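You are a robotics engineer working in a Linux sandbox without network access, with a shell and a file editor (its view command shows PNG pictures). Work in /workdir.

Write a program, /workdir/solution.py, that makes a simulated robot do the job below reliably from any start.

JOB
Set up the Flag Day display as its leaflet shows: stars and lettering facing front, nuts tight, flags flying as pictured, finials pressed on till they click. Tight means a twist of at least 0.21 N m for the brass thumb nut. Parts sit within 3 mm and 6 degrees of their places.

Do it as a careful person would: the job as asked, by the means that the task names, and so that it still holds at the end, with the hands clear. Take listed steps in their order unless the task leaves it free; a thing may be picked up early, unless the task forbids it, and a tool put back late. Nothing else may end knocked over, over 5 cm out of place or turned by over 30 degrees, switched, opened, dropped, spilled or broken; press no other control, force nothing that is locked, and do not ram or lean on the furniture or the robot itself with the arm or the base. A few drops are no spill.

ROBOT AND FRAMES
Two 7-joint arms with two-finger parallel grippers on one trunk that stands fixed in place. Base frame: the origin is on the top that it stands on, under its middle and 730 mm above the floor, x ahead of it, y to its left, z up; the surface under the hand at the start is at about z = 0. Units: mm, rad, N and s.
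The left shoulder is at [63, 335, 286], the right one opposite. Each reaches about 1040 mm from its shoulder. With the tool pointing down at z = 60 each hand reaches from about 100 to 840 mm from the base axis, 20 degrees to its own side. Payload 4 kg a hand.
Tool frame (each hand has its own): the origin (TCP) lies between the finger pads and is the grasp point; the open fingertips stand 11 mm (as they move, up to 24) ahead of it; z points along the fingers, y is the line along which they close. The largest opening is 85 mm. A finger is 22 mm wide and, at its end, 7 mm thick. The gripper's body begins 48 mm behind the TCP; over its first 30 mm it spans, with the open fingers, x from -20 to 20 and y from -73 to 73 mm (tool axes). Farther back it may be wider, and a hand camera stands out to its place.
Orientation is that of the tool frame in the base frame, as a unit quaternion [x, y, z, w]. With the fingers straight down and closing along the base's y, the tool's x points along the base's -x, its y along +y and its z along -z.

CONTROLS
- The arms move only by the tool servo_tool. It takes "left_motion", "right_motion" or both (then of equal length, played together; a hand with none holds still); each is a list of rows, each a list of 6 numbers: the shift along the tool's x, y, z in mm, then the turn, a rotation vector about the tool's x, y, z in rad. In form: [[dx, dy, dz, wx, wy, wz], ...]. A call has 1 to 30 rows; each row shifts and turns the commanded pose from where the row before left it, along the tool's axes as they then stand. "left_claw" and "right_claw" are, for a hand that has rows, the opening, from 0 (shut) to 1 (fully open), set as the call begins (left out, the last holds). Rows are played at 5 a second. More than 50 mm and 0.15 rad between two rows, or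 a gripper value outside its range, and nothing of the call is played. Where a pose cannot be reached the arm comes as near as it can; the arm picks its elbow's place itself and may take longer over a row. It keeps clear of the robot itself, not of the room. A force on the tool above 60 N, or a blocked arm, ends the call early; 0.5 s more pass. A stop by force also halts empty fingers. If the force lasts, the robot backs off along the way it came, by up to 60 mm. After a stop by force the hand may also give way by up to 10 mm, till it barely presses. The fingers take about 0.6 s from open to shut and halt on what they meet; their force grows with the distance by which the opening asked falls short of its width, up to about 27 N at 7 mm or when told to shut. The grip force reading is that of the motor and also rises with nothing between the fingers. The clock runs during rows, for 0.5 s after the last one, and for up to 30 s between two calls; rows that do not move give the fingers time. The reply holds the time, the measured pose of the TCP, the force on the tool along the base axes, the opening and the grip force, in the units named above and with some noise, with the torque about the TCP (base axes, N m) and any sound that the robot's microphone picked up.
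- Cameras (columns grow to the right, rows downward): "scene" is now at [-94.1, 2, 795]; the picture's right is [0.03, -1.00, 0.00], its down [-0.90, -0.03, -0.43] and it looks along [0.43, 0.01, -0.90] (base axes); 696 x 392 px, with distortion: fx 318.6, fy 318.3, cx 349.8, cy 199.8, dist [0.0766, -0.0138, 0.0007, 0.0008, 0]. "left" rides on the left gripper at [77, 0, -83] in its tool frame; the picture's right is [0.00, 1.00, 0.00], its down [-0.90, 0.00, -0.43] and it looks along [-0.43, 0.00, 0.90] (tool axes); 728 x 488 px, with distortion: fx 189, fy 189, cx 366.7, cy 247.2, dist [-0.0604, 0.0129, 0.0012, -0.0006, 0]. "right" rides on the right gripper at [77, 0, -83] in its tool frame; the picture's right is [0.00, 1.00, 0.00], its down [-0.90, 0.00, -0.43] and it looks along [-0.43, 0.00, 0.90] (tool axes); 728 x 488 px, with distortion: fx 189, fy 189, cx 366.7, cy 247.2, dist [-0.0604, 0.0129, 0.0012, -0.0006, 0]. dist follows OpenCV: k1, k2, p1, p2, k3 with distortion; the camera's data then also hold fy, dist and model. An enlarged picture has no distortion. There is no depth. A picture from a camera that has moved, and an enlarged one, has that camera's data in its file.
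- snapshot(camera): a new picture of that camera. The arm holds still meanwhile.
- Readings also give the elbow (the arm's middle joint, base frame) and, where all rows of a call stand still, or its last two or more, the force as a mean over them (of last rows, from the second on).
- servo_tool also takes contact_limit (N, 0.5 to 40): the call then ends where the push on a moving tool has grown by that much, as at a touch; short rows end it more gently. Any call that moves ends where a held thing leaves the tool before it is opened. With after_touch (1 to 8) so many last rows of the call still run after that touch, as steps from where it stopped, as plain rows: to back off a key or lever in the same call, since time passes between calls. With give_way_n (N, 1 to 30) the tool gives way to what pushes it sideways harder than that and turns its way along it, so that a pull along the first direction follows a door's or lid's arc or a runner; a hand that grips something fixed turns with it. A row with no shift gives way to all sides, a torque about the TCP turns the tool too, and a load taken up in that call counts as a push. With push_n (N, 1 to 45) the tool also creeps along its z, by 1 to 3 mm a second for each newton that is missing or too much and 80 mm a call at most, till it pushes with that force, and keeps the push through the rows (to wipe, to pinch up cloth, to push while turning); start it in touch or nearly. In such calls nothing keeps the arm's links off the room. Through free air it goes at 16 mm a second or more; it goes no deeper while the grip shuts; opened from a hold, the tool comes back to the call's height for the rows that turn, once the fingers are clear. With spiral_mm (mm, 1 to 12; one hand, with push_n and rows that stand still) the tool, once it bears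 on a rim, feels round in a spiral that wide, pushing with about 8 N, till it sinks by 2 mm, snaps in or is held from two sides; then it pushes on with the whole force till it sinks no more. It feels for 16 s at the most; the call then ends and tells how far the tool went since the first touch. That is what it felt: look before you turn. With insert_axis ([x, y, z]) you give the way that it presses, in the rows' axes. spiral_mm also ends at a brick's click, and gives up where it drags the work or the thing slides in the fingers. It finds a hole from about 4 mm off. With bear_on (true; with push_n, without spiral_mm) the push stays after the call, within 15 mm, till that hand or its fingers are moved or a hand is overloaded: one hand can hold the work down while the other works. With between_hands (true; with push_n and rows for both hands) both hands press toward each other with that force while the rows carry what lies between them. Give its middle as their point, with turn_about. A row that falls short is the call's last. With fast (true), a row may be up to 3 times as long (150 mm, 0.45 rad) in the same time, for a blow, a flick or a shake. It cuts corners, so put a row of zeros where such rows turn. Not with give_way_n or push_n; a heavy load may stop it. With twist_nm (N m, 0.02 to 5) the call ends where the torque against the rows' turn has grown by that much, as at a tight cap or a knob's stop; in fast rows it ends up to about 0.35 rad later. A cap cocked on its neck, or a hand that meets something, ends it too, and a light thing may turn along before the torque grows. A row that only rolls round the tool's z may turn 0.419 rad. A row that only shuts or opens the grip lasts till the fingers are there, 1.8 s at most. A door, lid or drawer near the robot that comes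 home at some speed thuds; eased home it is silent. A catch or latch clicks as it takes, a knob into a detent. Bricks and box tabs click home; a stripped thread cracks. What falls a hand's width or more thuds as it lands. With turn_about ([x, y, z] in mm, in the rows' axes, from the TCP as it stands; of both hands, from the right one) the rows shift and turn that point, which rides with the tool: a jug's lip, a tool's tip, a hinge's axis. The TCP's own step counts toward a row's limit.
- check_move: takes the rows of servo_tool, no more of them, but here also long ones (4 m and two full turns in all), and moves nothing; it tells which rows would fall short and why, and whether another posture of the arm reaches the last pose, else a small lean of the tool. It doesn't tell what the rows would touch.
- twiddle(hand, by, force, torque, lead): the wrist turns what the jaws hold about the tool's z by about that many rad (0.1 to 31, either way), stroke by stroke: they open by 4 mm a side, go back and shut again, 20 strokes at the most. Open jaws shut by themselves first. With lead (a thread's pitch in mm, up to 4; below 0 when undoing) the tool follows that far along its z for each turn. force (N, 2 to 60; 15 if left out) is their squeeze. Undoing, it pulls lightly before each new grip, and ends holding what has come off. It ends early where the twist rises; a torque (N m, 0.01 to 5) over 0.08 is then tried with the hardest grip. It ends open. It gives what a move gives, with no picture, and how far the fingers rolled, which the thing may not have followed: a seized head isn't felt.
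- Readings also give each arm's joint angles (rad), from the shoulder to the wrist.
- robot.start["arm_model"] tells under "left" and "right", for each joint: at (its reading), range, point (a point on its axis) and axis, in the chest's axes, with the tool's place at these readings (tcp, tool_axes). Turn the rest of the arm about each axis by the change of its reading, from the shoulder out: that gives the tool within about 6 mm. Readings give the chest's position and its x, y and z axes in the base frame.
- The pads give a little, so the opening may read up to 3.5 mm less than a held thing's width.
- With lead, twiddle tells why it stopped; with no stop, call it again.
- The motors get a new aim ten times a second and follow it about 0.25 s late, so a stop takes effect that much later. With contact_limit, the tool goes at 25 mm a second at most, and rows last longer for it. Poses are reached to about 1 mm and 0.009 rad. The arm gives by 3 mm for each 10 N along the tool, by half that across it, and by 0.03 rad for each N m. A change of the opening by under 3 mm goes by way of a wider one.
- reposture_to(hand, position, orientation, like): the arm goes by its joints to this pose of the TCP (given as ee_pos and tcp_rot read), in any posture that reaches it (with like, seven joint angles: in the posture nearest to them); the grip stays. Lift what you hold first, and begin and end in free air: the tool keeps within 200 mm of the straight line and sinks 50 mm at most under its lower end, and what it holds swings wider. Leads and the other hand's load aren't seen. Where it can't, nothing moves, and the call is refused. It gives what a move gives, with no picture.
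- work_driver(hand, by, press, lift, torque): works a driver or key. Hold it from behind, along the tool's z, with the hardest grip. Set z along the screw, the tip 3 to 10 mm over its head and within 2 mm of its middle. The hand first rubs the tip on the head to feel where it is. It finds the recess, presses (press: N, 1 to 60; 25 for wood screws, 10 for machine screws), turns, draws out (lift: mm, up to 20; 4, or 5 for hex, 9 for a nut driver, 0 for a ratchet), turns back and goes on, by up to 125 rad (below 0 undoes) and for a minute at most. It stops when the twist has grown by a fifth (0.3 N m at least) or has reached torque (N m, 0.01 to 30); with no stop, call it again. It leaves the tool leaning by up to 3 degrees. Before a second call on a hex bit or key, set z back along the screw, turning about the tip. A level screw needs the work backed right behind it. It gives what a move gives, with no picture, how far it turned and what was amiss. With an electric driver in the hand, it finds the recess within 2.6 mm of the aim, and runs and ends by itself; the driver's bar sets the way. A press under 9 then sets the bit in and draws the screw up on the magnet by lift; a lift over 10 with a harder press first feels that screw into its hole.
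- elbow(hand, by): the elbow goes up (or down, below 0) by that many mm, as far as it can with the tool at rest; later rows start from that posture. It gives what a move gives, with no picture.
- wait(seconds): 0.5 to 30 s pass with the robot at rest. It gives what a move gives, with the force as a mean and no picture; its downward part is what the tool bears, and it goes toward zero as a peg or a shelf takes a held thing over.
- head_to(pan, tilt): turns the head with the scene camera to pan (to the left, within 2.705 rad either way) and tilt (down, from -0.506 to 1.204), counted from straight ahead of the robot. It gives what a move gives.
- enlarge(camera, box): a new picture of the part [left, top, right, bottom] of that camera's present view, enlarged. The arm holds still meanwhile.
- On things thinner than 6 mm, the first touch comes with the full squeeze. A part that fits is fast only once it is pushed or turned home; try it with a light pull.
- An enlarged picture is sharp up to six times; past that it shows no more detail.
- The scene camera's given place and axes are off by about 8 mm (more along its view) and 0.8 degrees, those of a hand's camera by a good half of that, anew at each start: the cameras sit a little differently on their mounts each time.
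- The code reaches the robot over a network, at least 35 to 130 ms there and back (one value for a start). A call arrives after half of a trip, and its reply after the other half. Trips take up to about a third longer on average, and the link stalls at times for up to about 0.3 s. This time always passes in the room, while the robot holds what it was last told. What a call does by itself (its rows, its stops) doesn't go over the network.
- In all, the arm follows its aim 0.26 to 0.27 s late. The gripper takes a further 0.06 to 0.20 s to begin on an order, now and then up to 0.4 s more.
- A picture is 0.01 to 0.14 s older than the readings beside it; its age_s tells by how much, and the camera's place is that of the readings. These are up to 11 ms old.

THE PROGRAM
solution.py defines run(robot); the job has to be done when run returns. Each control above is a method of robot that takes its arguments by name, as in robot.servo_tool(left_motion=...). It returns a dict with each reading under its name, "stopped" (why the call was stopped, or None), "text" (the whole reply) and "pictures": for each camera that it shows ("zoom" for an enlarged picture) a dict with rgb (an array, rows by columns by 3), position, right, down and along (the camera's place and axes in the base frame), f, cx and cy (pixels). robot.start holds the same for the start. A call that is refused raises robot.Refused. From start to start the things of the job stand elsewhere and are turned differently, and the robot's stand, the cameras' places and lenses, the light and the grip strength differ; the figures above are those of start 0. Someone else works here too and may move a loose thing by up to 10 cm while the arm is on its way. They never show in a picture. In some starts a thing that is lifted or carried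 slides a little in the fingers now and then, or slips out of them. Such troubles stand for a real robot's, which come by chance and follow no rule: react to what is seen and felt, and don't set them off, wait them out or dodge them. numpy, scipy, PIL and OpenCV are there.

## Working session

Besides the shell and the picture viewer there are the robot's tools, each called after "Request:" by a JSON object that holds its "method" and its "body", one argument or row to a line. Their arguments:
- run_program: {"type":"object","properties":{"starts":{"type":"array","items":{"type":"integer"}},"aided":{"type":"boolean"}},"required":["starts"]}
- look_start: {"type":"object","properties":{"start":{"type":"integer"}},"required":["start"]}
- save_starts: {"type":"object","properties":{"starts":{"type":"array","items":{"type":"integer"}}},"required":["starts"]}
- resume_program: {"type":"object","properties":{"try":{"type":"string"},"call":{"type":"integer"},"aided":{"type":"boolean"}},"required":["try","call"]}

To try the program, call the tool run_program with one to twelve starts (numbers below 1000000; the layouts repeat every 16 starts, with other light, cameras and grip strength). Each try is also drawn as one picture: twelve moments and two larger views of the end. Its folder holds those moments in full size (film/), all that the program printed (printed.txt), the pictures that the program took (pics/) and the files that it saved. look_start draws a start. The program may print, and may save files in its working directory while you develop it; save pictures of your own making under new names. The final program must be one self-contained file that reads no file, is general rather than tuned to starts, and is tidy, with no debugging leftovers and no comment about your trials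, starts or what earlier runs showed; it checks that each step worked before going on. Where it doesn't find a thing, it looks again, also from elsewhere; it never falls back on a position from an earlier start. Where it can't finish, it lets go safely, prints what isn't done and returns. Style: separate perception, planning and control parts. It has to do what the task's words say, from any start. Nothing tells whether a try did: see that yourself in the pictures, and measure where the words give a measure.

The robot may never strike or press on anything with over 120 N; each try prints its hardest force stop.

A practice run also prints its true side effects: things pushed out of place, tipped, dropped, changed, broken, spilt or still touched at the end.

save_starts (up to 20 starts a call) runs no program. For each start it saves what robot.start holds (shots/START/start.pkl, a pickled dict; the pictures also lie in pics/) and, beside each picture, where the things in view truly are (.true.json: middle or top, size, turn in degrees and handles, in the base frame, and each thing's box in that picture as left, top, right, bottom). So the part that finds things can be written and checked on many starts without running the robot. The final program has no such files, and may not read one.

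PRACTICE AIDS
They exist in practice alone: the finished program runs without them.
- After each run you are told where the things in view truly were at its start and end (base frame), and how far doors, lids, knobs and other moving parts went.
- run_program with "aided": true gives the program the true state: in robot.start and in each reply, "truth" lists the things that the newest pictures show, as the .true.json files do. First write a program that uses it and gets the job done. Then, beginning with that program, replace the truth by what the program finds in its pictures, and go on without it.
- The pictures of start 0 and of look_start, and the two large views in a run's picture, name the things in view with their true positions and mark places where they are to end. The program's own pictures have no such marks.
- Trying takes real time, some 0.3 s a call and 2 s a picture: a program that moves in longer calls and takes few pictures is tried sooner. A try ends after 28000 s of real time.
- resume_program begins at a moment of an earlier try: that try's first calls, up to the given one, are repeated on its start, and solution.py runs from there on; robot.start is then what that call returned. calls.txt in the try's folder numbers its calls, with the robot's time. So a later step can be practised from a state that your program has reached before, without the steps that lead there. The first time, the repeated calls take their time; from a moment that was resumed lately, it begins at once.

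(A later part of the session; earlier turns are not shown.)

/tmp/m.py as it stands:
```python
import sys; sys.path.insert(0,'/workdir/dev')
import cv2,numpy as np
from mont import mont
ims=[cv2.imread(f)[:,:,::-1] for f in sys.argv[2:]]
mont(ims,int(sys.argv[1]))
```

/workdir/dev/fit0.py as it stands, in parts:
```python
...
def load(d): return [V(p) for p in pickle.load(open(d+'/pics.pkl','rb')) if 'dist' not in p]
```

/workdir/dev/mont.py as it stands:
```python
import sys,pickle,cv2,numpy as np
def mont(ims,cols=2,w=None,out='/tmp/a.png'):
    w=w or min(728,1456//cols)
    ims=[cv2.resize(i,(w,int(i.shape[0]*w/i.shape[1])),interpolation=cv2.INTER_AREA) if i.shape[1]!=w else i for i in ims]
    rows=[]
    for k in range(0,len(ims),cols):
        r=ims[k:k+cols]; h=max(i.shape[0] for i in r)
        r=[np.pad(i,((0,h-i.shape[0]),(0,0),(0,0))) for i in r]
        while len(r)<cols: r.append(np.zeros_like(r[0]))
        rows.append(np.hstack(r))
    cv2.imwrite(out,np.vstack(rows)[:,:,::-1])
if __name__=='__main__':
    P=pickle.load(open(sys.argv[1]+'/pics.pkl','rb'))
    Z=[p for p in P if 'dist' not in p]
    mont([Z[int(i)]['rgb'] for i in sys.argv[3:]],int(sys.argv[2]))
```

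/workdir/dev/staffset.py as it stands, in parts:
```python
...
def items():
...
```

View /workdir/runs/056_start170/film.png

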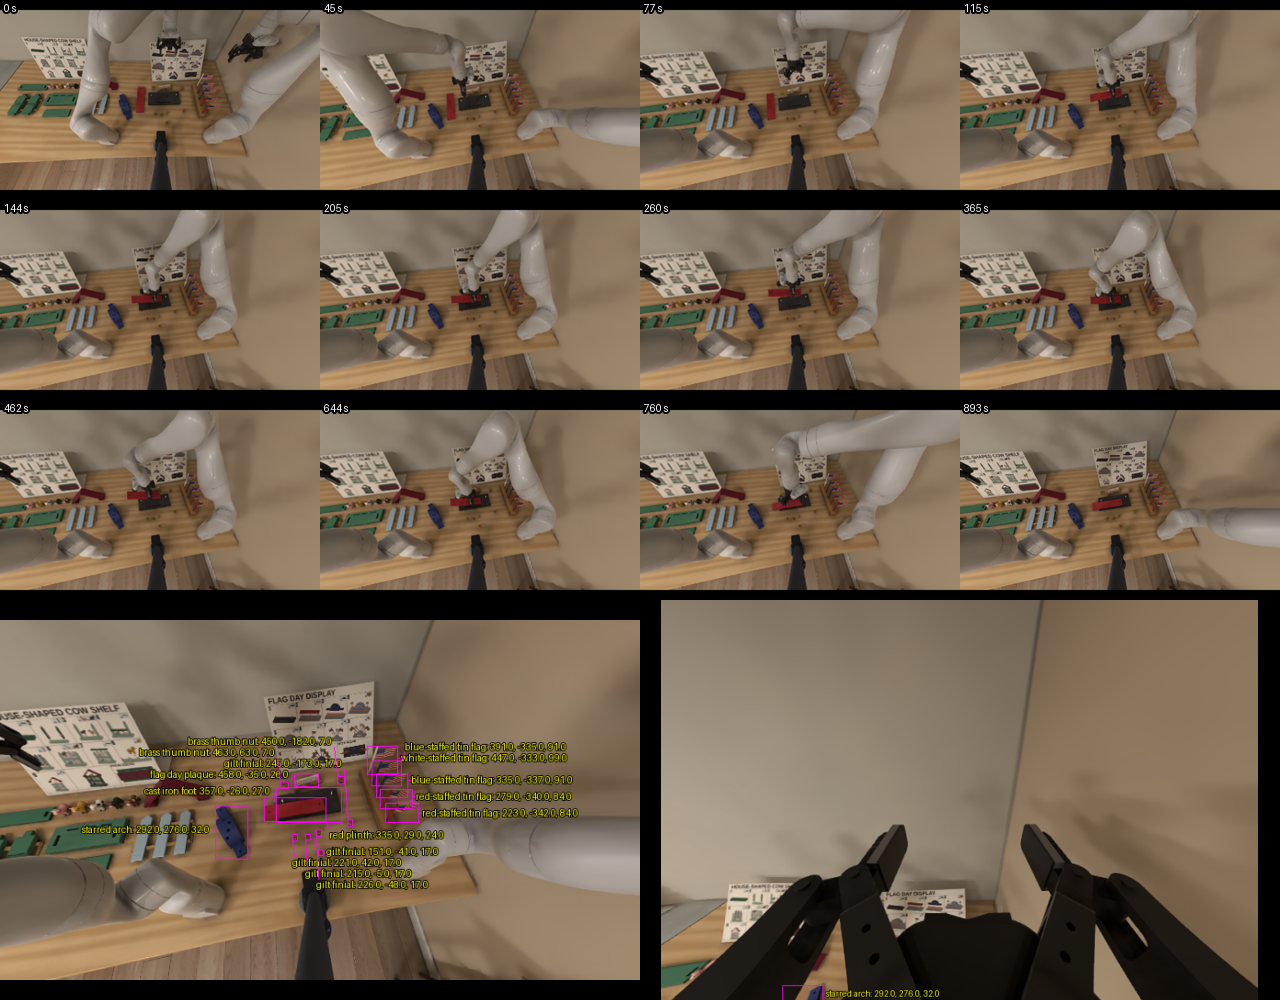

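```bash
cd /workdir; python3 - <<E
import json,glob
for f in sorted(glob.glob('shots/10/pics/*scene*.true.json')+glob.glob('shots/10/*scene*.true.json')):
    t=json.load(open(f)); t=t['things'] if isinstance(t,dict) else t
    for x in t:
        if any(k in x['name'] for k in ('foot','plinth','arch')): print({k:v for k,v in x.items() if k!='box'})
E
ls runs/056_start170/pics | tr '\n' ' ' | head -c 2500; ls runs/056_start170/film; sed -n 420,740p src/b_perception.py
```

```text
{'name': 'cast iron foot', 'centre': [357.0, -26.0, 27.0], 'size': [250.0, 110.0, 54.0], 'yaw': -89.0, 'tilt': 0, 'foot_top_z': [0.0, 54.0]}
{'name': 'red plinth', 'centre': [355.0, 161.0, 6.0], 'size': [232.0, 58.0, 12.0], 'yaw': 1.0, 'tilt': 0, 'foot_top_z': [0.0, 12.0]}
{'name': 'starred arch', 'centre': [292.0, 276.0, 32.0], 'size': [224.0, 54.0, 64.0], 'yaw': -157.0, 'tilt': 0, 'foot_top_z': [0.0, 64.0]}
000_left.json 000_left.png 000_right.json 000_right.png 000_scene.json 000_scene.png 009_scene.json 009_scene.png 013_left.json 013_left.png 014_zoom.json 014_zoom.png 017_zoom.json 017_zoom.png 019_zoom.json 019_zoom.png 022_zoom.json 022_zoom.png 027_right.json 027_right.png 028_zoom.json 028_zoom.png 031_zoom.json 031_zoom.png 033_zoom.json 033_zoom.png 036_zoom.json 036_zoom.png 039_zoom.json 039_zoom.png 041_zoom.json 041_zoom.png 044_zoom.json 044_zoom.png 047_zoom.json 047_zoom.png 049_zoom.json 049_zoom.png 054_zoom.json 054_zoom.png 063_zoom.json 063_zoom.png 067_zoom.json 067_zoom.png 068_zoom.json 068_zoom.png 140_zoom.json 140_zoom.png 145_zoom.json 145_zoom.png 146_zoom.json 146_zoom.png 151_zoom.json 151_zoom.png 152_zoom.json 152_zoom.png 223_zoom.json 223_zoom.png 226_zoom.json 226_zoom.png 231_zoom.json 231_zoom.png 232_zoom.json 232_zoom.png 235_zoom.json 235_zoom.png 238_zoom.json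 238_zoom.png 243_zoom.json 243_zoom.png 244_zoom.json 244_zoom.png 307_zoom.json 307_zoom.png 308_zoom.json 308_zoom.png 312_zoom.json 312_zoom.png 315_zoom.json 315_zoom.png 319_zoom.json 319_zoom.png 320_zoom.json 320_zoom.png 360_zoom.json 360_zoom.png 363_zoom.json 363_zoom.png 365_zoom.json 365_zoom.png 367_zoom.json 367_zoom.png 370_zoom.json 370_zoom.png 372_zoom.json 372_zoom.png 374_zoom.json 374_zoom.png 376_zoom.json 376_zoom.png 380_zoom.json 380_zoom.png 383_zoom.json 383_zoom.png 386_zoom.json 386_zoom.png 388_zoom.json 388_zoom.png 391_zoom.json 391_zoom.png 394_zoom.json 394_zoom.png 396_zoom.json 396_zoom.png 398_zoom.json 398_zoom.png 400_zoom.json 400_zoom.png 402_zoom.json 402_zoom.png 404_zoom.json 404_zoom.png 406_zoom.json 406_zoom.png 408_zoom.json 408_zoom.png 00_0s.png
01_45s.png
02_77s.png
03_115s.png
04_144s.png
05_205s.png
06_260s.png
07_365s.png
08_462s.png
09_644s.png
10_760s.png
11_893s.png
        row, column = np.unravel_index((filled - 0.5 * around).argmax(), filled.shape)
        middle = carry(pose, shape.middle)
        moved = view.ground(view.project(middle) + (np.array([column, row]) - slack) / zoom, middle[2])
        pose = shift(*(moved - middle)) @ pose
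    return pose, filled[row, column] * body.sum() / zoom ** 2, filled[row, column], -around[row, column]


def find_on_table(view, ways, allowed=lambda point: True):
    """All things that the view shows lying on the table in one of these ways, which are (shape, rest) pairs of one colour.
    Returns (shape, fit) pairs."""
    colour, found = ways[0][0].colour, []
    signed = view.evidence(colour)
    if colour == "white":
        signed = cv2.morphologyEx(signed, cv2.MORPH_CLOSE, np.ones((5, 5)))
    for _ in range(2):
        count, _, stats, centres = cv2.connectedComponentsWithStats((signed > 0.2).astype(np.uint8))
        known = len(found)
        for blob in sorted(range(1, count), key=lambda k: -stats[k, cv2.CC_STAT_AREA])[:25]:
            trials = [(shape, *match_outline(view, signed, shape, pose)) for shape, rest in ways
                      for pose in guesses_for(view, shape, rest, centres[blob], stats[blob, cv2.CC_STAT_AREA], allowed)]
            trials = [trial for trial in trials if trial[3] > 0.25 and trial[4] > 0.25]
            for shape, pose, *_ in sorted(trials, key=lambda trial: -trial[2] * (1 + trial[4]))[:2]:
                fit = fit_on_table(shape, [view], pose, 8 if shape.period else 3)
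                if fit.holds(0.5):
                    found.append((shape, fit))
                    paint(signed, [view.project(carry(fit.pose, 1.1 * piece)) for piece in shape.pieces], -0.3)
                    break
        if len(found) == known:
            break
    return found


def guesses_for(view, shape, rest, pixel, area, allowed):
    """Poses in which the shape, resting that way, would give a blob of about that area at that pixel."""
    middle = carry(rest, shape.middle)
    spot = view.ground(pixel, middle[2])
    if area < 12 or not allowed(spot):
        return
    period = shape.period if abs(rest[2, 2]) > 0.9 else 2 * np.pi
    for yaw in np.arange(0, period + 1e-3 * (period == 0), 12 * DEG):
        pose = on_table(spot[0], spot[1], yaw) @ shift(-middle[0], -middle[1]) @ rest
        if view.depth(carry(pose, shape.points)).min() > 20:
            full = cv2.contourArea(cv2.convexHull(view.project(carry(pose, shape.points)).astype(np.float32)))
            if 0.3 < area / max(full, 1) < 3:
                yield pose


def at_rest(shape, pose, props):
    """Whether a part could stay in that pose: not sunk into the table, and on it or on one of the props."""
    lowest, bulk = carry(pose, shape.points)[:, 2].min(), carry(pose, shape.balls[:, :3])
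    return lowest > -1.5 and (lowest < 1.5 or any((box.gaps(bulk) - shape.balls[:, 3]).min() < 3 for box in props))


def locate_loose(shape, views, guess, stands, props):
    """How a part near that pose lies, from views of two sides: on the table in any way, or else propped up.
    stands are boxes that it may stick in, props those that it may lean on. Returns what shows of it, and the fit."""
    def near(point):
        return np.linalg.norm((point - carry(guess, shape.middle))[:2]) < 25 + shape.reach / 2

    def variants(view, pose):
        middle = carry(pose, shape.middle)
        return [(view, pose), (view, frame(middle) @ turn(np.pi * Z) @ frame(-middle) @ pose)][:1 + (abs(pose[2, 2]) < 0.9)]

    def propped(view, pose, height):
        middle = carry(pose, shape.middle)
        raised = view.ground(view.project(middle), middle[2] + height)
        return fit_pose(shape, views, frame(raised - middle) @ pose, frame(raised), (10, 10, 10, 0.3, 0.3, 0.3), 3 + shape.reach / 8)

    starts = [(shape, views[0], guess)] + [(outline, *variant) for view, way in product(views, ways_to_lie(shape))
                                           for outline, fit in find_on_table(view, [way], near) for variant in variants(view, fit.pose)]
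    for view in views:
        view.screens += stands
    outline, flat = max(((outline, fit_on_table(outline, views, pose, 3)) for outline, _, pose in starts), key=lambda pair: pair[1].score)
    if flat.holds(0.9):
        return outline, flat
    fits = [propped(view, pose, height) for (_, view, pose), height in product(starts, (0, 8, 16, 32))]
    free = max((fit for fit in fits if at_rest(shape, fit.pose, props)), key=lambda fit: fit.score, default=flat)
    return (shape, free) if free.support > flat.support + 0.08 else (outline, flat)


def locate_on_rim(views, holder):
    """The plaque with one end down in its holder's slot and the other one up on the rim."""
    def slanted(end, overhang, rise):
        slope = np.arctan2(HOLDER_TOP - HOLDER_FLOOR + rise, 2 * PLAQUE_HALF - overhang)
        return holder @ shift(end * (overhang - PLAQUE_HALF), 0, HOLDER_FLOOR) @ turn(-end * slope * Y) @ shift(end * PLAQUE_HALF)

    fits = []
    for end in (-1, 1):
        poses = np.array([slanted(end, overhang, rise) for overhang, rise in product(np.arange(0, 45, 0.4), range(4))])
        start = poses[sum(edge_scores(PLAQUE, view, poses[0], poses) for view in views).argmax()]
        fits.append(fit_pose(PLAQUE, views, start, start, (1, 0.5, 1, 0.01, 0.01, 0.005), 1))
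    return max(fits, key=lambda fit: fit.score)


def vote(views, colour, inside, outside, xs, ys):
    """For each shift (x, y) of two point sets, how well the first has the colour and the second has not."""
    grid = np.stack(np.meshgrid(xs, ys, [0.0], indexing="ij"), axis=-1)[:, :, 0]
    score = np.zeros(grid.shape[:2])
    for view in views:
        signed = view.evidence(colour)
        for points, sign in ((inside, 1), (outside, -1)):
            for point in points:
                score += sign * sample(signed, view.project(grid + point)) / len(points)
    return score / (2 * len(views))


def find_leaflets(view):
    """The poses of the leaflets that lean at the back of the table."""
    lean, found = turn(-LEAFLET_LEAN * X), []
    along, up = np.linspace(-0.95, 0.95, 10) * LEAFLET_HALF, np.linspace(10, 90, 5)
    inside, outside = ([(x, 0, gap) for x in along] + [(side * (LEAFLET_HALF - gap), 0, z) for side in (-1, 1) for z in up]
                       for gap in (6, -9))
    xs, ys, yaws = np.arange(300, 760, 5.0), np.arange(-600, 1100, 8.0), np.arange(-114, -65, 3) * DEG
    scores = np.array([vote([view], "white", carry(turn(yaw * Z) @ lean, inside), carry(turn(yaw * Z) @ lean, outside), xs, ys)
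                       for yaw in yaws])
    while scores.max() > 0.45:
        k, i, j = np.unravel_index(scores.argmax(), scores.shape)
        found.append(on_table(xs[i], ys[j], yaws[k]))
        scores[:, :, np.abs(ys - ys[j]) < 2 * LEAFLET_HALF] = 0
    return found


def find_table_edge(views, ys):
    """The y, among those given, at which the wood gives way to the wall on its right; None if that does not show."""
    xs, counts = np.arange(0, 640, 6.0), 0
    sides = [np.array(list(product(xs, ys + aside, [0.0]))) for aside in (-14, -5, 5, 14)]
    for view in views:
        shown = np.all([view.shows(points) for points in sides], axis=0).reshape(len(xs), -1)
        far, wall, wood, near = (sample(view.tints()[1], view.project(points.reshape(len(xs), -1, 3))) for points in sides)
        step = np.minimum(far, wall + 0.04) - np.maximum(near, wood - 0.04)
        counts += (shown & (step > 0.07) & (np.abs(near) < 0.15)).sum(axis=0)
    return ys[counts.argmax()] if counts.max() > 50 else None


def staff_votes(views, colour, xs, ys):
    """For each spot (x, y), how much it looks as if a staff of that colour stood there in the rack."""
    heights = np.linspace(RACK_TOP + 5, RACK_FLOOR + STAFF_LENGTH[colour] - 5, 14)
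    bare = heights[heights < RACK_FLOOR + STAFF_LENGTH[colour] - BANNER_DROP - BANNER_HEIGHT]
    votes = 0
    for view in views:
        beside = 11 * unit(np.cross(Z, (xs.mean(), ys.mean(), 0) - view.eye))
        flanks = [z * Z + side * beside for z in bare for side in (-1, 1)]
        votes = votes + vote([view], colour, [z * Z for z in heights], flanks, xs, ys) / len(views)
    return votes.astype(np.float32)


def find_rack(views, xs, ys):
    """The pose of the rack, found by the staffs that stand in it."""
    maps = {colour: staff_votes(views, colour, xs, ys) for colour in STAFF_LENGTH}
    cells = np.stack(np.meshgrid(np.arange(len(ys)), np.arange(len(xs))), axis=-1)
    best, rack = -1.0, None
    for yaw in np.arange(-150, -30, 0.5) * DEG:
        offsets = [carry(turn(yaw * Z), (0, -k * RACK_PITCH, 0))[1::-1] / (xs[1] - xs[0]) for k in range(len(RACK_ORDER))]
        total = sum(np.maximum(sample(maps[colour], cells + offset), 0) for colour, offset in zip(RACK_ORDER, offsets))
        i, j = np.unravel_index(total.argmax(), total.shape)
        if total[i, j] > best:
            best, rack = total[i, j], on_table(xs[i], ys[j], yaw)
    return rack


def filled_slots(views, rack):
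    """The numbers of the rack's slots in which a flag stands."""
    spots, near = carry(rack, np.outer(np.arange(len(RACK_ORDER)), -RACK_PITCH * Y)), np.arange(-3.0, 3.1)
    return [k for k, (x, y, _) in enumerate(spots) if staff_votes(views, RACK_ORDER[k], x + near, y + near).max() > 0.3]


def fit_staff(shape, view, guess, pivot, lean):
    """A staff that stands in a hole, by its top. It may have swayed about that height, and leans by lean besides."""
    length, sways = STAFF_LENGTH[shape.colour], disc(10, 0.3)
    poses = swung(guess, guess @ shift(z=pivot), sways / (length - pivot))
    start = poses[(edge_scores(shape, view, guess, poses) - 0.0015 * (sways ** 2).sum(axis=1)).argmax()]
    return fit_pose(shape, [view], start, start @ shift(z=length), (0.6, 0.6, 0, lean, lean, 0), 0)


def fit_mounted_staff(shape, view, guess):
    """A staff that should be home in its socket, where it can lean a little."""
    axes = guess @ shift(z=SOCKET_DEPTH / 2)
    fit = fit_pose(shape, [view], guess, axes, (0.4, 0.4, 3, 0.02, 0.02, 0), 6)
    return fit if abs(fit.values[2]) > 2 + 2.5 * fit.spread[2] else fit_pose(shape, [view], guess, axes, (0.4, 0.4, 0, 0.02, 0.02, 0), 6)


def fit_crowned_staff(shape, view, guess):
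    """A mounted staff by the finial on it, which tells better how it leans. Returns the fits of both."""
    seat = finial_seat(shape.colour)
    finial = fit_pose(FINIAL, [view], guess @ seat, guess @ shift(z=SOCKET_DEPTH / 2), (0.3, 0.3, 0, 0.02, 0.02, 0), 7)
    axes = finial.pose @ shift(z=FINIAL_HEIGHT / 2)
    return fit_pose(shape, [view], finial.pose @ inverse(seat), axes, (0.1, 0.1, 0, 0.005, 0.005, 0), 2), finial


# ---- Which way round things are ----

def brightness_at(views, points):
    """The median brightness at the points, in the views that show them; None if none does."""
    values = [sample(view.smooth, view.project(points))[view.shows(points)].mean(axis=1) for view in views]
    values = np.concatenate(values)
    return np.median(values) if len(values) else None


def face_by_holes(shape, views, pose):
    """The pose or its half turn, whichever puts the shape's holes on dark spots; None if that is not clear."""
    spots = np.array([rim.mean(axis=0) for rim in shape.holes])
    spots = spots[np.abs(spots[:, 1]) > 5]
    options = [pose, pose @ turn(np.pi * Z)]
    light = [brightness_at(views, carry(option, spots)) for option in options]
    if None in light or min(light) > 0.65 * max(light):
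        return None
    return options[int(np.argmin(light))]


def face_by_lettering(views, pose):
    """The plaque's pose or its half turn, whichever has the lettering on the front; None if no face is in sight."""
    face = np.array(list(product(np.linspace(-45, 45, 60), [-3.0], np.linspace(24, 38, 12))))
    options = [pose, pose @ turn(np.pi * Z)]
    sights = [(-option[:3, 1] @ unit(view.eye - option[:3, 3]), k, view) for k, option in enumerate(options)
              for view in views if view.shows(carry(option, face)).mean() > 0.6]
    facing, k, view = max(sights, key=lambda sight: sight[0], default=(0, 0, None))
    if facing < 0.2:
        return None
    points = carry(options[k], face)
    light = sample(view.tints()[2], view.project(points))[view.shows(points)]
    inked = np.percentile(light, 85) - np.percentile(light, 10) > 0.15
    return options[k if inked else 1 - k]


def face_by_stars(views, pose):
    """Of the four poses that give the plaque this outline, the one that has its red stars where they belong; None if none shows."""
    def redness(option):
        seen = [[sample(view.likeness("red"), view.project(carry(option, star))).mean() for star in stars] for view in views
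                if option[:3, 1] @ unit(option[:3, 3] - view.eye) > 0.2]
        return max((min(both) for both in seen), default=0.0)

    stars = [np.array(list(product(x + np.linspace(-4, 4, 9), [-3.0], np.linspace(23, 31, 9)))) for x in (-37, 37)]
    best = max((pose @ frame(PLAQUE.middle) @ turn(np.pi * axis) @ frame(-PLAQUE.middle) for axis in (0 * X, X, Y, Z)), key=redness)
    trace("stars", redness(best))
    return best if redness(best) > 0.12 else None


def banner_stripes(shape):
    """Points on the middle lines of a banner's stripes beside and below its canton, and +1 for red, -1 for white."""
    top = STAFF_LENGTH[shape.colour] - BANNER_DROP
    share, stripe = (grid.ravel() for grid in np.meshgrid(np.linspace(0.04, 0.97, 24), np.arange(13)))
    keep = (share > 0.45) | (stripe > 6)
    share, stripe = share[keep], stripe[keep]
    wave = 1.1 * np.sin(3 * np.pi * share + 0.35)
    points = np.c_[STAFF_RADIUS + share * BANNER_LENGTH, wave, top - (stripe + 0.5) * BANNER_HEIGHT / 13]
    return points, 1.0 - 2 * (stripe % 2)


def find_banner(shape, view, staff):
    """Turns the staff's pose about its axis till the banner's stripes meet those in the picture.
    Returns that pose and how well they agree, from 0 to 1."""
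    points, sign = banner_stripes(shape)
    redness, slides = view.tints()[0], np.arange(-2.0, 2.1, 0.5)[:, None, None] * Z

    def agreement(pose):
        shown = view.shows(carry(pose, points))
        seen = sample(redness, view.project(carry(pose, points + slides))) * shown
        seen = (seen - seen.sum(axis=1, keepdims=True) / max(shown.sum(), 1)) * shown
        return (unit(seen) @ unit(sign - sign.mean())).max()

    poses = [staff @ turn(angle * Z) for angle in np.arange(-np.pi, np.pi, 0.5 * DEG)]
    return max(((pose, agreement(pose)) for pose in poses), key=lambda option: option[1])


# ---- Fallen flags ----

def staff_pose(shape, middle, axis):
    side = unit(np.cross(axis, Z + 1e-3 * X))
    return from_axes(middle, (side, np.cross(axis, side), axis)) @ shift(z=-shape.height / 2)


def staff_scores(shape, sights, middles, axes):
    """How much it looks as if staffs with these middles and axes were there, from 0 to 1. sights are (view, evidence) pairs."""
    marks = np.r_[np.linspace(-0.48, 0.48, 20), -0.53, 0.53] * shape.height
    line, total = middles[:, None] + marks[:, None] * axes[:, None], 0
    for view, signed in sights:
        aside = 9 * unit(np.cross(axes, middles - view.eye))[:, None]
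        on, left, right = (sample(signed, view.project(line + side * aside)) for side in (0, -1, 1))
        total += (on - (left + right) / 2)[:, :-2].mean(axis=1) / 2 - 0.05 * (1 + on[:, -2:].mean(axis=1))
    return total / len(sights)


def climb_to_staff(shape, sights, middle, axis, rise):
    """The best staff near that one, by ever narrower random tries; it may lie higher by about rise. Returns its pose and score."""
    random, tries = np.random.default_rng(0), 3000
    lines = np.r_[middle, axis] + random.normal(size=(tries, 6)) * (12, 12, rise, 0.1, 0.1, rise / 100)
    for _ in range(12):
        scores = staff_scores(shape, sights, lines[:, :3], unit(lines[:, 3:]))
        best = lines[np.argsort(-scores)[:tries // 30]]
        lines = random.multivariate_normal(best.mean(axis=0), 1.5 * np.cov(best.T), tries)
    return staff_pose(shape, best[0, :3], unit(best[0, 3:])), scores.max()


def find_fallen_staff(shape, view, allowed):
    """The pose of the line in the picture that looks most like a staff lying on the table, in a list; empty if there is none."""
    signed, random = view.evidence(shape.colour), np.random.default_rng(0)
    pixels = random.permutation(np.argwhere(cv2.erode(signed, np.ones((3, 3))) > 0.2))[:1500, ::-1]
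    spots = np.array([spot for pixel in pixels if allowed(spot := view.ground(pixel, STAFF_RADIUS))])
    if len(spots) < 5:
        return []
    middles, others = spots[random.integers(len(spots), size=(2, 20000))]
    axes = unit(others - middles)
    best = staff_scores(shape, [(view, signed)], middles, axes).argmax()
    pose, score = climb_to_staff(shape, [(view, signed)], middles[best], axes[best], 0.0)
    return [pose] if score > 0.35 else []


def locate_fallen_flag(shape, views, guess):
    """How a flag near that pose lies or leans, from views of two sides. The fit holds only if the banner is found too."""
    sights = [(view, view.evidence(shape.colour)) for view in views]
    start, _ = climb_to_staff(shape, sights, carry(guess, shape.middle), guess[:3, 2], 25.0)
    fit = fit_pose(shape, views, start, start @ frame(shape.middle), (2, 2, 3, 0.02, 0.02, 0), 3)
    reversed_ = fit.pose @ shift(z=shape.height) @ turn(np.pi * X)
    fit.pose, agreement = max((find_banner(shape, view, pose) for view, pose in product(views, (fit.pose, reversed_))), key=lambda pair: pair[1])
    trace("banner", agreement)
    return fit if agreement > 0.45 else replace(fit, count=0)
```

```bash
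cd /workdir/runs/056_start170/pics; python3 /tmp/m.py 4 009_scene.png 014_zoom.png 017_zoom.png 019_zoom.png 022_zoom.png 028_zoom.png 031_zoom.png 033_zoom.png 036_zoom.png 054_zoom.png 063_zoom.png 067_zoom.png 068_zoom.png 140_zoom.png 145_zoom.png 146_zoom.png; sed -n 36,75p ../calls.txt | tr '\n' ';'
```

```text
36 88.8 s enlarge;37 90.8 s reposture_to;38 91.0 s enlarge;39 94.0 s servo_tool;40 101.2 s reposture_to;41 101.2 s enlarge;42 104.5 s servo_tool;43 106.0 s servo_tool;44 107.2 s servo_tool;45 109.1 s servo_tool;46 115.1 s reposture_to;47 116.1 s servo_tool;48 116.2 s enlarge;49 117.8 s servo_tool;50 118.8 s reposture_to;51 119.8 s servo_tool;52 119.9 s enlarge;53 120.0 s enlarge;54 121.7 s servo_tool;55 125.8 s servo_tool;56 128.3 s servo_tool;57 129.7 s servo_tool;58 130.7 s servo_tool;59 132.8 s servo_tool;60 136.4 s servo_tool;61 139.2 s servo_tool;62 143.0 s servo_tool;63 144.0 s servo_tool;64 145.3 s servo_tool;65 146.6 s servo_tool;66 152.8 s servo_tool;67 153.9 s servo_tool;68 155.3 s servo_tool;69 156.3 s servo_tool;70 158.5 s servo_tool;71 162.3 s servo_tool;72 165.0 s servo_tool;73 168.6 s servo_tool;74 169.6 s servo_tool;75 171.0 s servo_tool;
```

View /tmp/a.png

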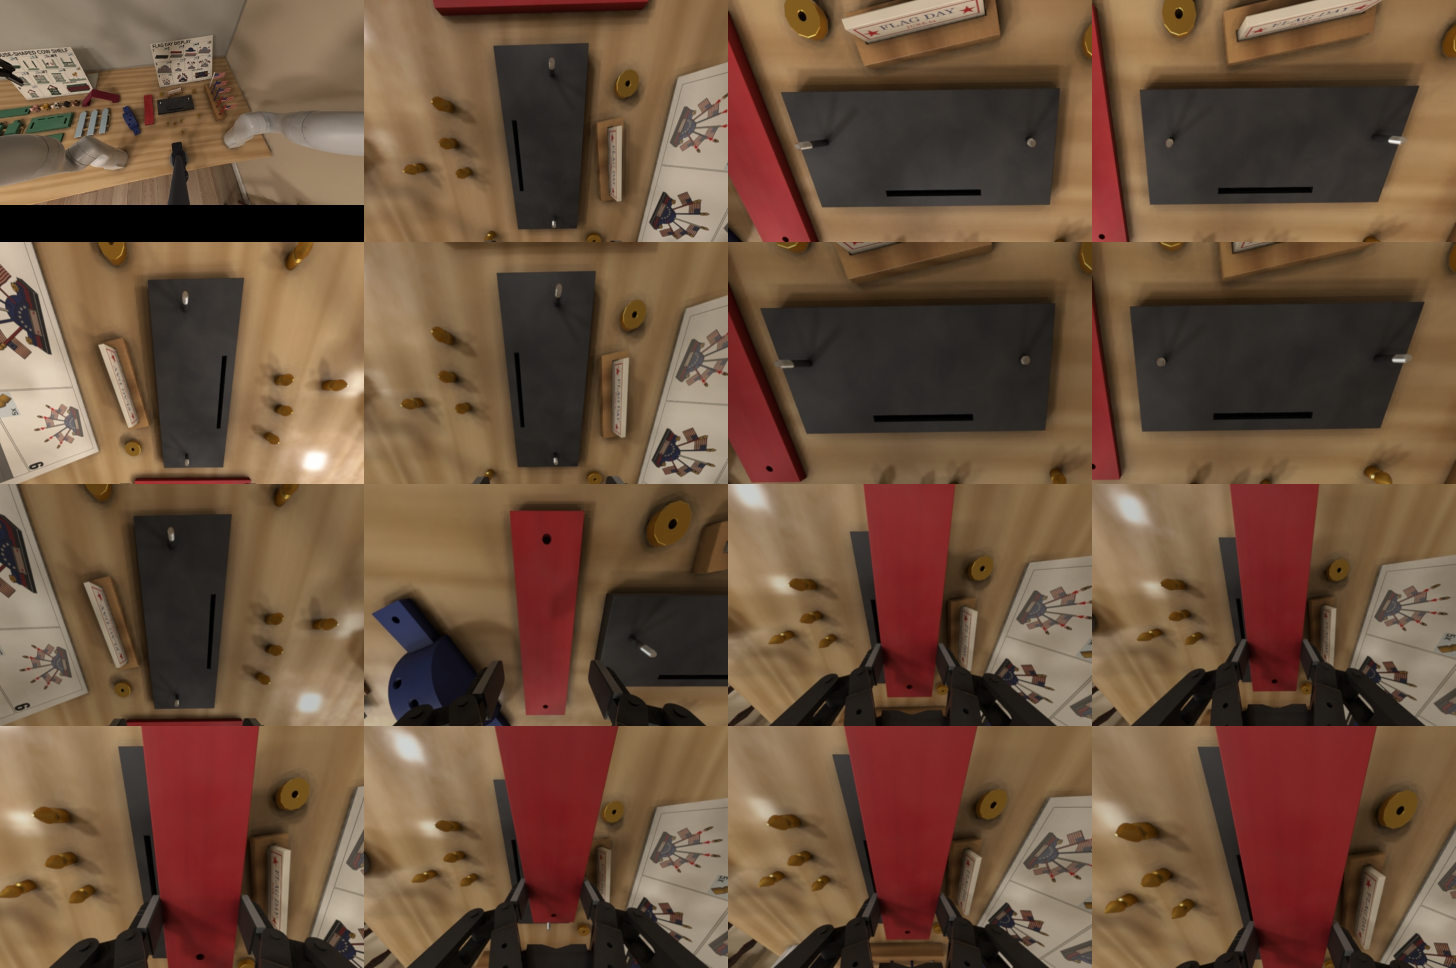

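```bash
cd /workdir/dev; cat off.py | head -60; cat ../runs/056_start170/pics/063_zoom.json | head -c 700; echo; cat ../runs/056_start170/pics/054_zoom.json | head -c 700; cat ../src/d_control.py | sed -n 60,230p
```

```text
import sys,pickle,glob,time,types
G=types.ModuleType('G'); sys.modules['G']=G
exec(compile(''.join(open(f).read() for f in sorted(glob.glob('/workdir/src/[a-e]_*.py'))),'src','exec'),G.__dict__)
from G import *
from mont import mont
np.set_printoptions(precision=2,suppress=True,linewidth=200)
def overlay(v,items):
    im=v.rgb.copy()
    for shape,pose in items:
        pts,n,h=visible_edges(shape,inverse(v.pose)@pose,v)
        for u,hh in zip(v.project(carry(pose,pts)),h): cv2.circle(im,(int(u[0]*16),int(u[1]*16)),12,(255,255,0) if hh else (0,255,0),-1,cv2.LINE_AA,4)
    return im
def show(T): return '(%.2f %.2f %.2f yaw %.2f tilt %.2f)'%(*T[:3,3],heading(T)/DEG,np.arccos(min(1,abs(T[2,2])))/DEG)
G.trace=lambda *a,**k: None
G.checkpoint=G.trace
def load(run,n):
    d=pickle.load(open(f'/workdir/runs/{run}/v{n}.pkl','rb'))
    v=View(dict(rgb=cv2.imdecode(d['png'],1),f=d['f'],cx=d['centre'][0],cy=d['centre'][1]),d['pose']); v.wood,v.tool,v.opening,v.in_hand=d['wood'],d['tool'],d['opening'],d['in_hand']
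    v.screens=[getattr(G,k)(p,h) for k,p,h in d['screens']]; return v
import json
def pic(path):
    d=json.load(open(path+'.json')); d['rgb']=cv2.imread(path+'.png')[:,:,::-1]; return d
{"position": [368.0, 53.2, 177.9], "right": [0.9999, 0.0087, 0.0018], "down": [0.007, -0.9011, 0.4336], "along": [0.0054, -0.4336, -0.9011], "f": 211.4, "cx": 359.3, "cy": 298.6, "age_s": 0.023}
{"position": [433.9, 161.5, 158.9], "right": [0.0152, -0.9999, -0.0008], "down": [-0.9027, -0.014, 0.4299], "along": [-0.4299, -0.0057, -0.9028], "f": 285.9, "cx": 360.1, "cy": 320.5, "age_s": 0.033}    def __init__(self, link):
        self.link, self.camera = link, Camera(link, "scene")

    def look(self, pan):
        self.link.call("head_to", pan=float(pan), tilt=1.05)
        picture = self.camera.take(None, None)
        return self.camera.view(picture, stated_pose(picture))


def rows_through(poses):
    """Rows of servo_tool that lead from the first pose through the others."""
    steps = [inverse(a) @ b for a, b in zip(poses, poses[1:])]
    return [[float(value) for value in (*step[:3, 3], *rotation_vector(step))] for step in steps]


def rows_between(start, goal, pace):
    """Rows for the straight way between two poses, at most pace mm each."""
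    count = int(np.ceil(max(distance(start, goal) / pace, angle_between(start, goal) / 0.12, 1e-3)))
    return rows_through([blend(start, goal, share) for share in np.linspace(0, 1, count + 1)])


def rolling_rows(angle, sink=0.0, pace=0.41):
    """Rows that roll the tool about its z while it goes along it."""
    count = max(1, int(np.ceil(abs(angle) / pace)))
    return [[0.0, 0.0, float(sink / count), 0.0, 0.0, float(angle / count)]] * count


class Hand:
    """One arm with its gripper and its camera."""

    def __init__(self, link, side):
        self.link, self.side, self.camera = link, side, Camera(link, side)
        self.arm = Arm(side, link.readings["arm_model"][side], from_axes(link.readings["chest position"], link.readings["chest axes"]))
        self.stated_mount = inverse(self.arm.forward(self.posture[None])[0][0]) @ stated_pose(self.camera.first)
        self.mount, self.calibrated = self.stated_mount, False
        self.aim = self.tool                        # the commanded pose, which rows are counted from
        self.load, self.in_hand = None, None        # the shape that is held, and its pose in the tool frame

    def reading(self, name):
        return np.array(self.link.readings[f"{self.side}_{name}"], float)

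    @property
    def tool(self):
        return frame(self.reading("ee_pos"), Rotation.from_quat(self.reading("tcp_rot")).as_matrix())

    @property
    def posture(self):
        return self.reading("joint angles")

    @property
    def opening(self):
        return float(self.reading("gripper_width"))

    @property
    def held(self):
        return self.tool @ self.in_hand

    @property
    def pads(self):
        return carry(self.tool, (fingertip(self.opening) - 8) * Z)

    def bulk(self):
        return carried_bulk(self.load, self.in_hand, self.opening) if self.load else hand_balls(self.opening)

    def load_boxes(self):
        return [box.moved(self.held) for box in self.load.boxes] if self.load else []

    def rightmost(self):
        """The least y of the arm and its hand."""
        centres, radii = self.arm.link_balls(self.posture[None])
        bulk = self.bulk()
        return min((centres[0, :, 1] - radii).min(), (carry(self.tool, bulk[:, :3])[:, 1] - bulk[:, 3]).min())

    def look(self, points=None, screens=()):
        """A view of the points. The picture's axes tell the tool's turn more finely than its reading does."""
        picture = self.camera.take(self.tool @ self.mount, points)
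        tool = frame(self.reading("ee_pos"), (stated_pose(picture) @ inverse(self.stated_mount))[:3, :3])
        view = self.camera.view(picture, tool @ self.mount)
        view.tool, view.screens = tool, [box.moved(tool) for box in hand_boxes(self.opening)] + list(screens)
        return view

    def sees(self, points, across):
        """Whether the camera has the points in a near and free view that is not edge-on to the plane with that normal."""
        camera = self.tool @ self.mount
        local = carry(inverse(camera), points)
        inside = (np.abs(local[:, :2]) < local[:, 2:] * (1.3, 0.9)).all() and local[:, 2].max() < 380
        hidden = any(box.moved(self.tool).hides(camera[:3, 3], points).any() for box in hand_boxes(self.opening))
        return inside and not hidden and abs(unit(camera[:3, 3] - points.mean(axis=0)) @ across) > 0.4

    def play(self, rows, opening=None, **options):
        """Plays rows and keeps track of the commanded pose. Returns the reply."""
        if opening is not None:
            options[f"{self.side}_claw"] = float(np.clip(opening / FULL_OPENING, 0, 1))
        reply = self.link.call("servo_tool", **{f"{self.side}_motion": rows}, **options)
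        backwards = -unit(np.array(rows[0][:3]))        # a stop also undoes the pressing that went before the call
        line = [self.aim @ frame(length * backwards) for length in np.linspace(8, 0, 81)]
        for row in rows:
            line += [line[-1] @ nudge(np.multiply(row, share)) for share in np.linspace(0.1, 1, 10)]
        if "twist_nm" in options and reply["stopped"]:
            self.aim = self.tool
        elif reply["stopped"]:
            self.aim = min(line, key=lambda pose: distance(pose, self.tool) + 100 * angle_between(pose, self.tool))
        else:
            self.aim = line[-1]
        if reply["stopped"] and not options.keys() & {"contact_limit", "twist_nm"}:
            raise Setback(f"the {self.side} arm was stopped: {reply['stopped']}")
        return reply

    def follow(self, poses, pace=30.0):
        """Goes straight from one of the poses to the next."""
        rows = [row for start, goal in zip([self.aim, *poses], poses) for row in rows_between(start, goal, pace)] + [STILL]
        for first in range(0, len(rows), 30):
            self.play(rows[first:first + 30])
        if distance(self.tool, poses[-1]) > 12 or angle_between(self.tool, poses[-1]) > 0.15:
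            self.aim = self.tool
            raise Setback(f"the {self.side} arm fell short of its goal")

    def glide(self, goal, pace=30.0):
        self.follow([goal], pace)

    def feel_towards(self, goal, force, pace=5.0):
        """Goes straight towards the pose till it is there or meets that force. Returns the reply."""
        rows = rows_between(self.aim, goal, max(pace, distance(self.aim, goal) / 28))
        return self.play(rows + [STILL], contact_limit=force)

    def press_towards(self, goal, force):
        """Creeps towards the pose till that force is met. Returns whether something held the tool back."""
        return bool(self.feel_towards(goal, force, 0.8)["stopped"]) or distance(self.tool, self.aim) > 2.5

    def move_by(self, way, pace=12.0):
        self.glide(frame(way) @ self.aim, pace)

    def swing(self, posture, splits=3):
        """Goes by the joints to the posture; where that is refused, in shorter pieces, and by rows at last.
        Rows leave the elbow to the arm, so they are kept to a short piece."""
        tool = self.arm.forward(posture[None])[0][0]
        try:
            reply = self.link.call("reposture_to", hand=self.side, position=tool[:3, 3].tolist(), like=posture.tolist(),
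                                   orientation=Rotation.from_matrix(tool[:3, :3]).as_quat().tolist())
        except Refusal:
            if not splits:
                return self.follow(self.arm.forward(np.linspace(self.posture, posture, 4)[1:])[0], 40.0)
            self.swing((self.posture + posture) / 2, splits - 1)
            return self.swing(posture, splits - 1)
        self.aim = tool
        if reply["stopped"] or distance(self.tool, tool) > 12:
            self.aim = self.tool
            raise Setback(f"the {self.side} arm did not get across: {reply['stopped']}")

    def travel(self, goal, posture, boxes):
        """Takes the tool, with what it holds, around the boxes to the pose."""
        if np.abs(posture - self.posture).max() < 0.12 and distance(self.tool, goal) < 25:
            return self.glide(goal)
        route = plan_route(self.arm, self.tool, self.posture, goal, posture, self.bulk(), boxes)
        out = self.arm.forward(route[:1])[0][0]
        if distance(self.tool, out) > 5:
            self.glide(out)
        for stop in route[1:]:
            self.swing(stop)
        if distance(self.aim, goal) > 2:
            self.glide(goal)

    def set_fingers(self, opening):
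        if abs(opening - self.opening) > 1.5:
            self.play([STILL] * 2, opening)

    def squeeze(self):
        self.play([STILL] * 3, 0.0)

    def holds(self, width):
        return width - 4.5 < self.opening < width + 2.5
```

View /workdir/runs/056_start166/film.png

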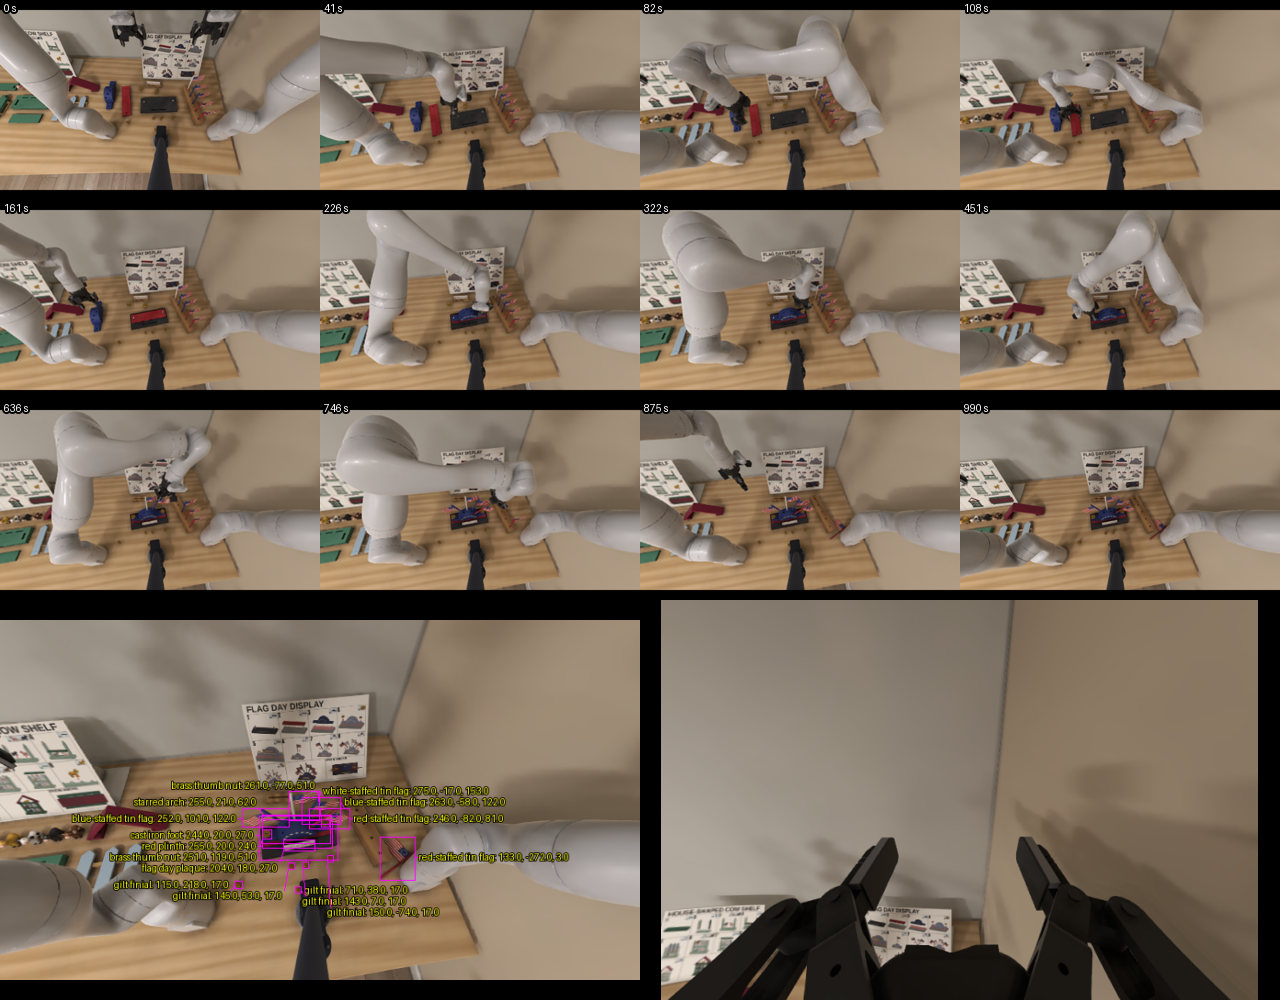

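View /workdir/runs/056_start169/film.png

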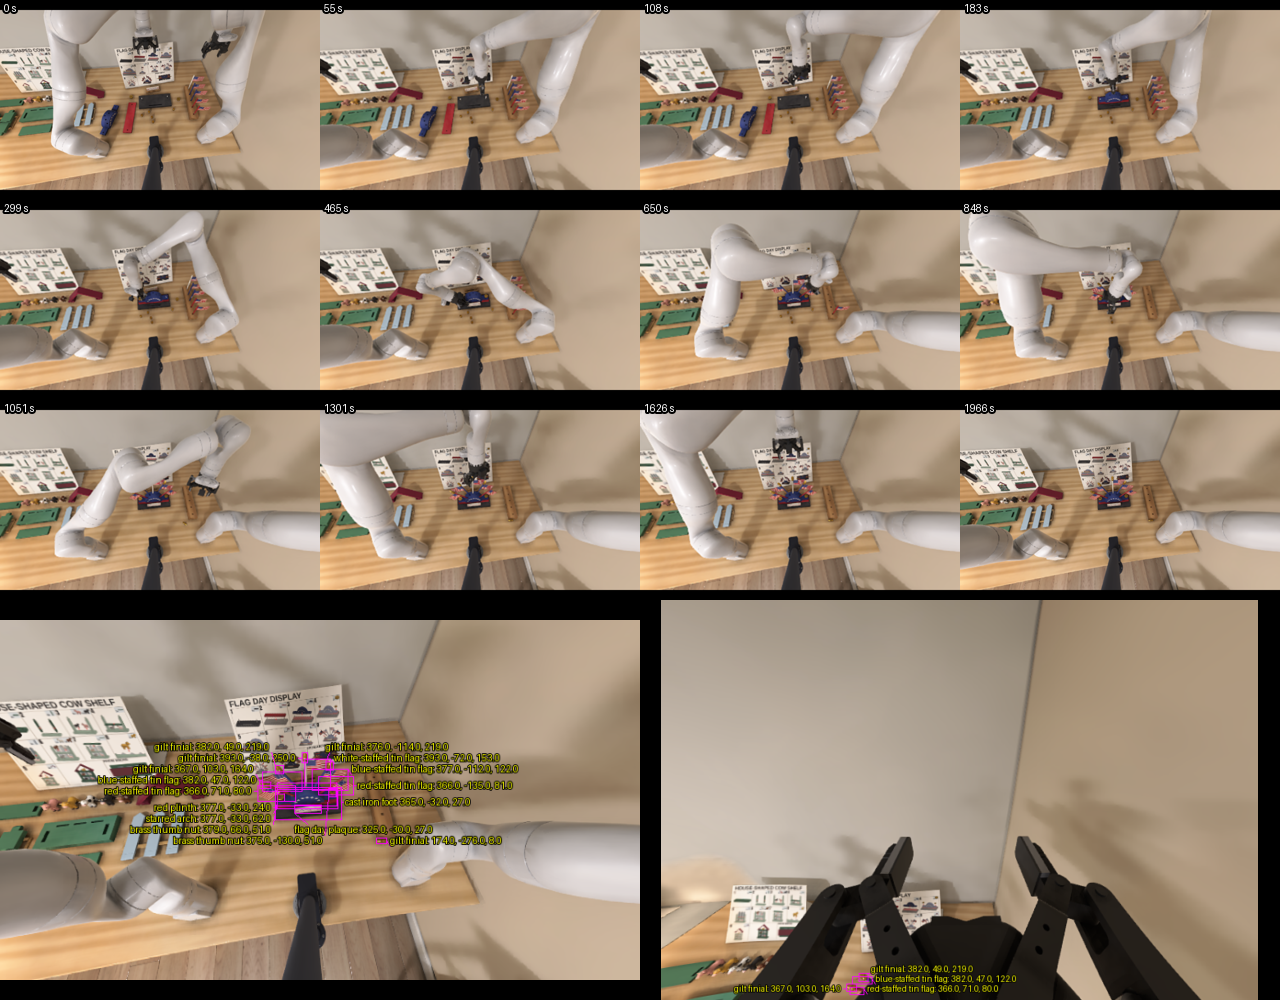

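```bash
cd /workdir/dev; cat dry.py; cd ../runs/056_start166; tail -75 calls.txt | awk '{printf "%s:%s:%s ",$1,$2,substr($4,1,4)}'; echo; ls pics/*.png | tail -24 | tr '\n' ' '; python3 /tmp/m.py 5 $(ls pics/*.png | tail -25)
```

```text
from t9 import *
import sys
class R: pass
def world(k):
    s=pickle.load(open(f'/workdir/shots/{k}/start.pkl','rb')); r=R(); r.start=s; r.Refused=Exception
    job=Job(r); P=job.place; room=P.room; th=truth(k)
    room.foot=[t for t in th if t.shape is FOOT][0]; room.loose=[t for t in th if t.shape is not FOOT]; job.foot.thing=room.foot
    v=P.head.camera.view(s['pictures']['scene'],stated_pose(s['pictures']['scene']))
    ls=find_leaflets(v); fp=room.foot.pose[:3,3]
    if not any(abs(l[1,3]-fp[1])<200 for l in ls): ls.append(on_table(fp[0]+200,fp[1]+50,-90*DEG))
    room.leaflets=[Thing(LEAFLET,l) for l in ls]
    w=room.known(FLAGS['white'])[0]; rack=w.pose@shift(z=-RACK_FLOOR); room.stands[RACK]=rack
    room.right_limit=min(room.right_limit,fp[1]-(480 if k==3 else 452))
    room.stands[HOLDER]=room.known(PLAQUE)[0].pose@shift(z=-HOLDER_FLOOR)
    return job
def dry(k):
    job=world(k); P=job.place; room=P.room; arms=[h.arm for h in P.hands.values()]; side='right'; cal={'right'}; out=[]; t0=time.time()
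    for steps in job.stages:
        while todo:=[s for s in steps if s.thing is None]:
            tolls={s:0 if s==side else .25 if s in cal else .5 for s in ('left','right')}
            plan=plan_stage(arms,tolls,todo,room.known(todo[0].shape)[:len(todo)],room)
            if plan is None: out.append('FAIL[%s %s]'%([s.name for s in todo],[t.pose[:2,3] for t in room.known(todo[0].shape)])); print(k,' '.join(out),flush=True); return job
            side=plan.arm.side; cal.add(side); room.loose.remove(plan.thing); st=plan.step
            other=[a for a in arms if a is not plan.arm][0]; boxes=room.boxes()+other.boxes(other.parked)
            reach=seat_reaches(plan.arm,st,[plan.grip.tool],boxes)[0]; start=frame(plan.thing.way_out())@plan.pick.part@plan.grip.tool
            q=plan.arm.solve(start[None],plan.pick.posture[2])[0][0]
            try: n=len(plan_route(plan.arm,start,q,reach.hover,reach.posture,carried_bulk(st.shape,inverse(plan.grip.tool),st.width),boxes))
            except Setback: n=99
            tilt=np.arccos(-plan.grip.tool[2,2])/DEG
            az=round(heading(inverse(plan.grip.tool))/DEG) if st.shape in FLAGS.values() else None
            out.append(('' if az is None else '[%d]'%az)+'%s%s:%.1f%s%s'%(''.join(w[0] for w in st.name.split() if w not in('of','the')),'@L' if side=='left' else '',plan.cost,'/%d'%tilt if tilt>20 else '',{2:'',3:'v',99:'NOROUTE'}[n]))
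            st.thing=Thing(st.shape,sagged(reach.part,15) if st.shape in FLAGS.values() else reach.part); room.mounted.append(st.thing)
    print(k,' '.join(out),'%.0fs'%(time.time()-t0),flush=True)
if __name__=='__main__':
    for k in map(int,sys.argv[1:]): dry(k)
344:797.5:repo 345:797.5:enla 346:802.1:repo 347:803.3:serv 348:803.3:enla 349:805.9:serv 350:808.6:repo 351:808.6:enla 352:815.0:repo 353:815.1:enla 354:819.9:repo 355:821.1:serv 356:821.2:enla 357:823.5:serv 358:827.9:repo 359:828.0:enla 360:830.3:serv 361:833.5:repo 362:833.5:enla 363:839.1:repo 364:840.1:serv 365:840.1:enla 366:842.3:serv 367:848.1:repo 368:849.7:serv 369:849.7:enla 370:851.5:serv 371:853.4:repo 372:853.4:enla 373:858.0:repo 374:858.0:enla 375:862.4:repo 376:862.5:enla 377:874.7:repo 378:874.8:enla 379:877.7:repo 380:877.7:enla 381:882.0:repo 382:882.1:enla 383:898.4:repo 384:898.5:enla 385:904.4:repo 386:904.4:enla 387:909.8:repo 388:909.8:enla 389:923.1:repo 390:923.2:enla 391:928.2:repo 392:928.2:enla 393:931.4:repo 394:931.5:enla 395:943.4:repo 396:947.1:repo 397:947.2:enla 398:949.3:repo 399:949.4:enla 400:953.5:repo 401:953.6:enla 402:956.3:repo 403:956.4:enla 404:957.7:serv 405:960.6:repo 406:961.8:serv 407:961.8:enla 408:964.4:repo 409:964.5:enla 410:969.1:repo 411:969.2:enla 412:972.6:repo 413:972.6:enla 414:976.9:repo 415:977.0:enla 416:980.1:repo 417:980.4:enla 418:989.6:repo 
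pics/416_zoom.png pics/420_zoom.png pics/423_zoom.png pics/425_zoom.png pics/427_zoom.png pics/430_zoom.png pics/432_zoom.png pics/434_zoom.png pics/436_zoom.png pics/438_zoom.png pics/440_zoom.png pics/443_zoom.png pics/445_zoom.png pics/447_zoom.png pics/450_zoom.png pics/452_zoom.png pics/454_zoom.png pics/456_zoom.png pics/460_zoom.png pics/462_zoom.png pics/464_zoom.png pics/467_zoom.png pics/469_zoom.png pics/471_zoom.png 
```

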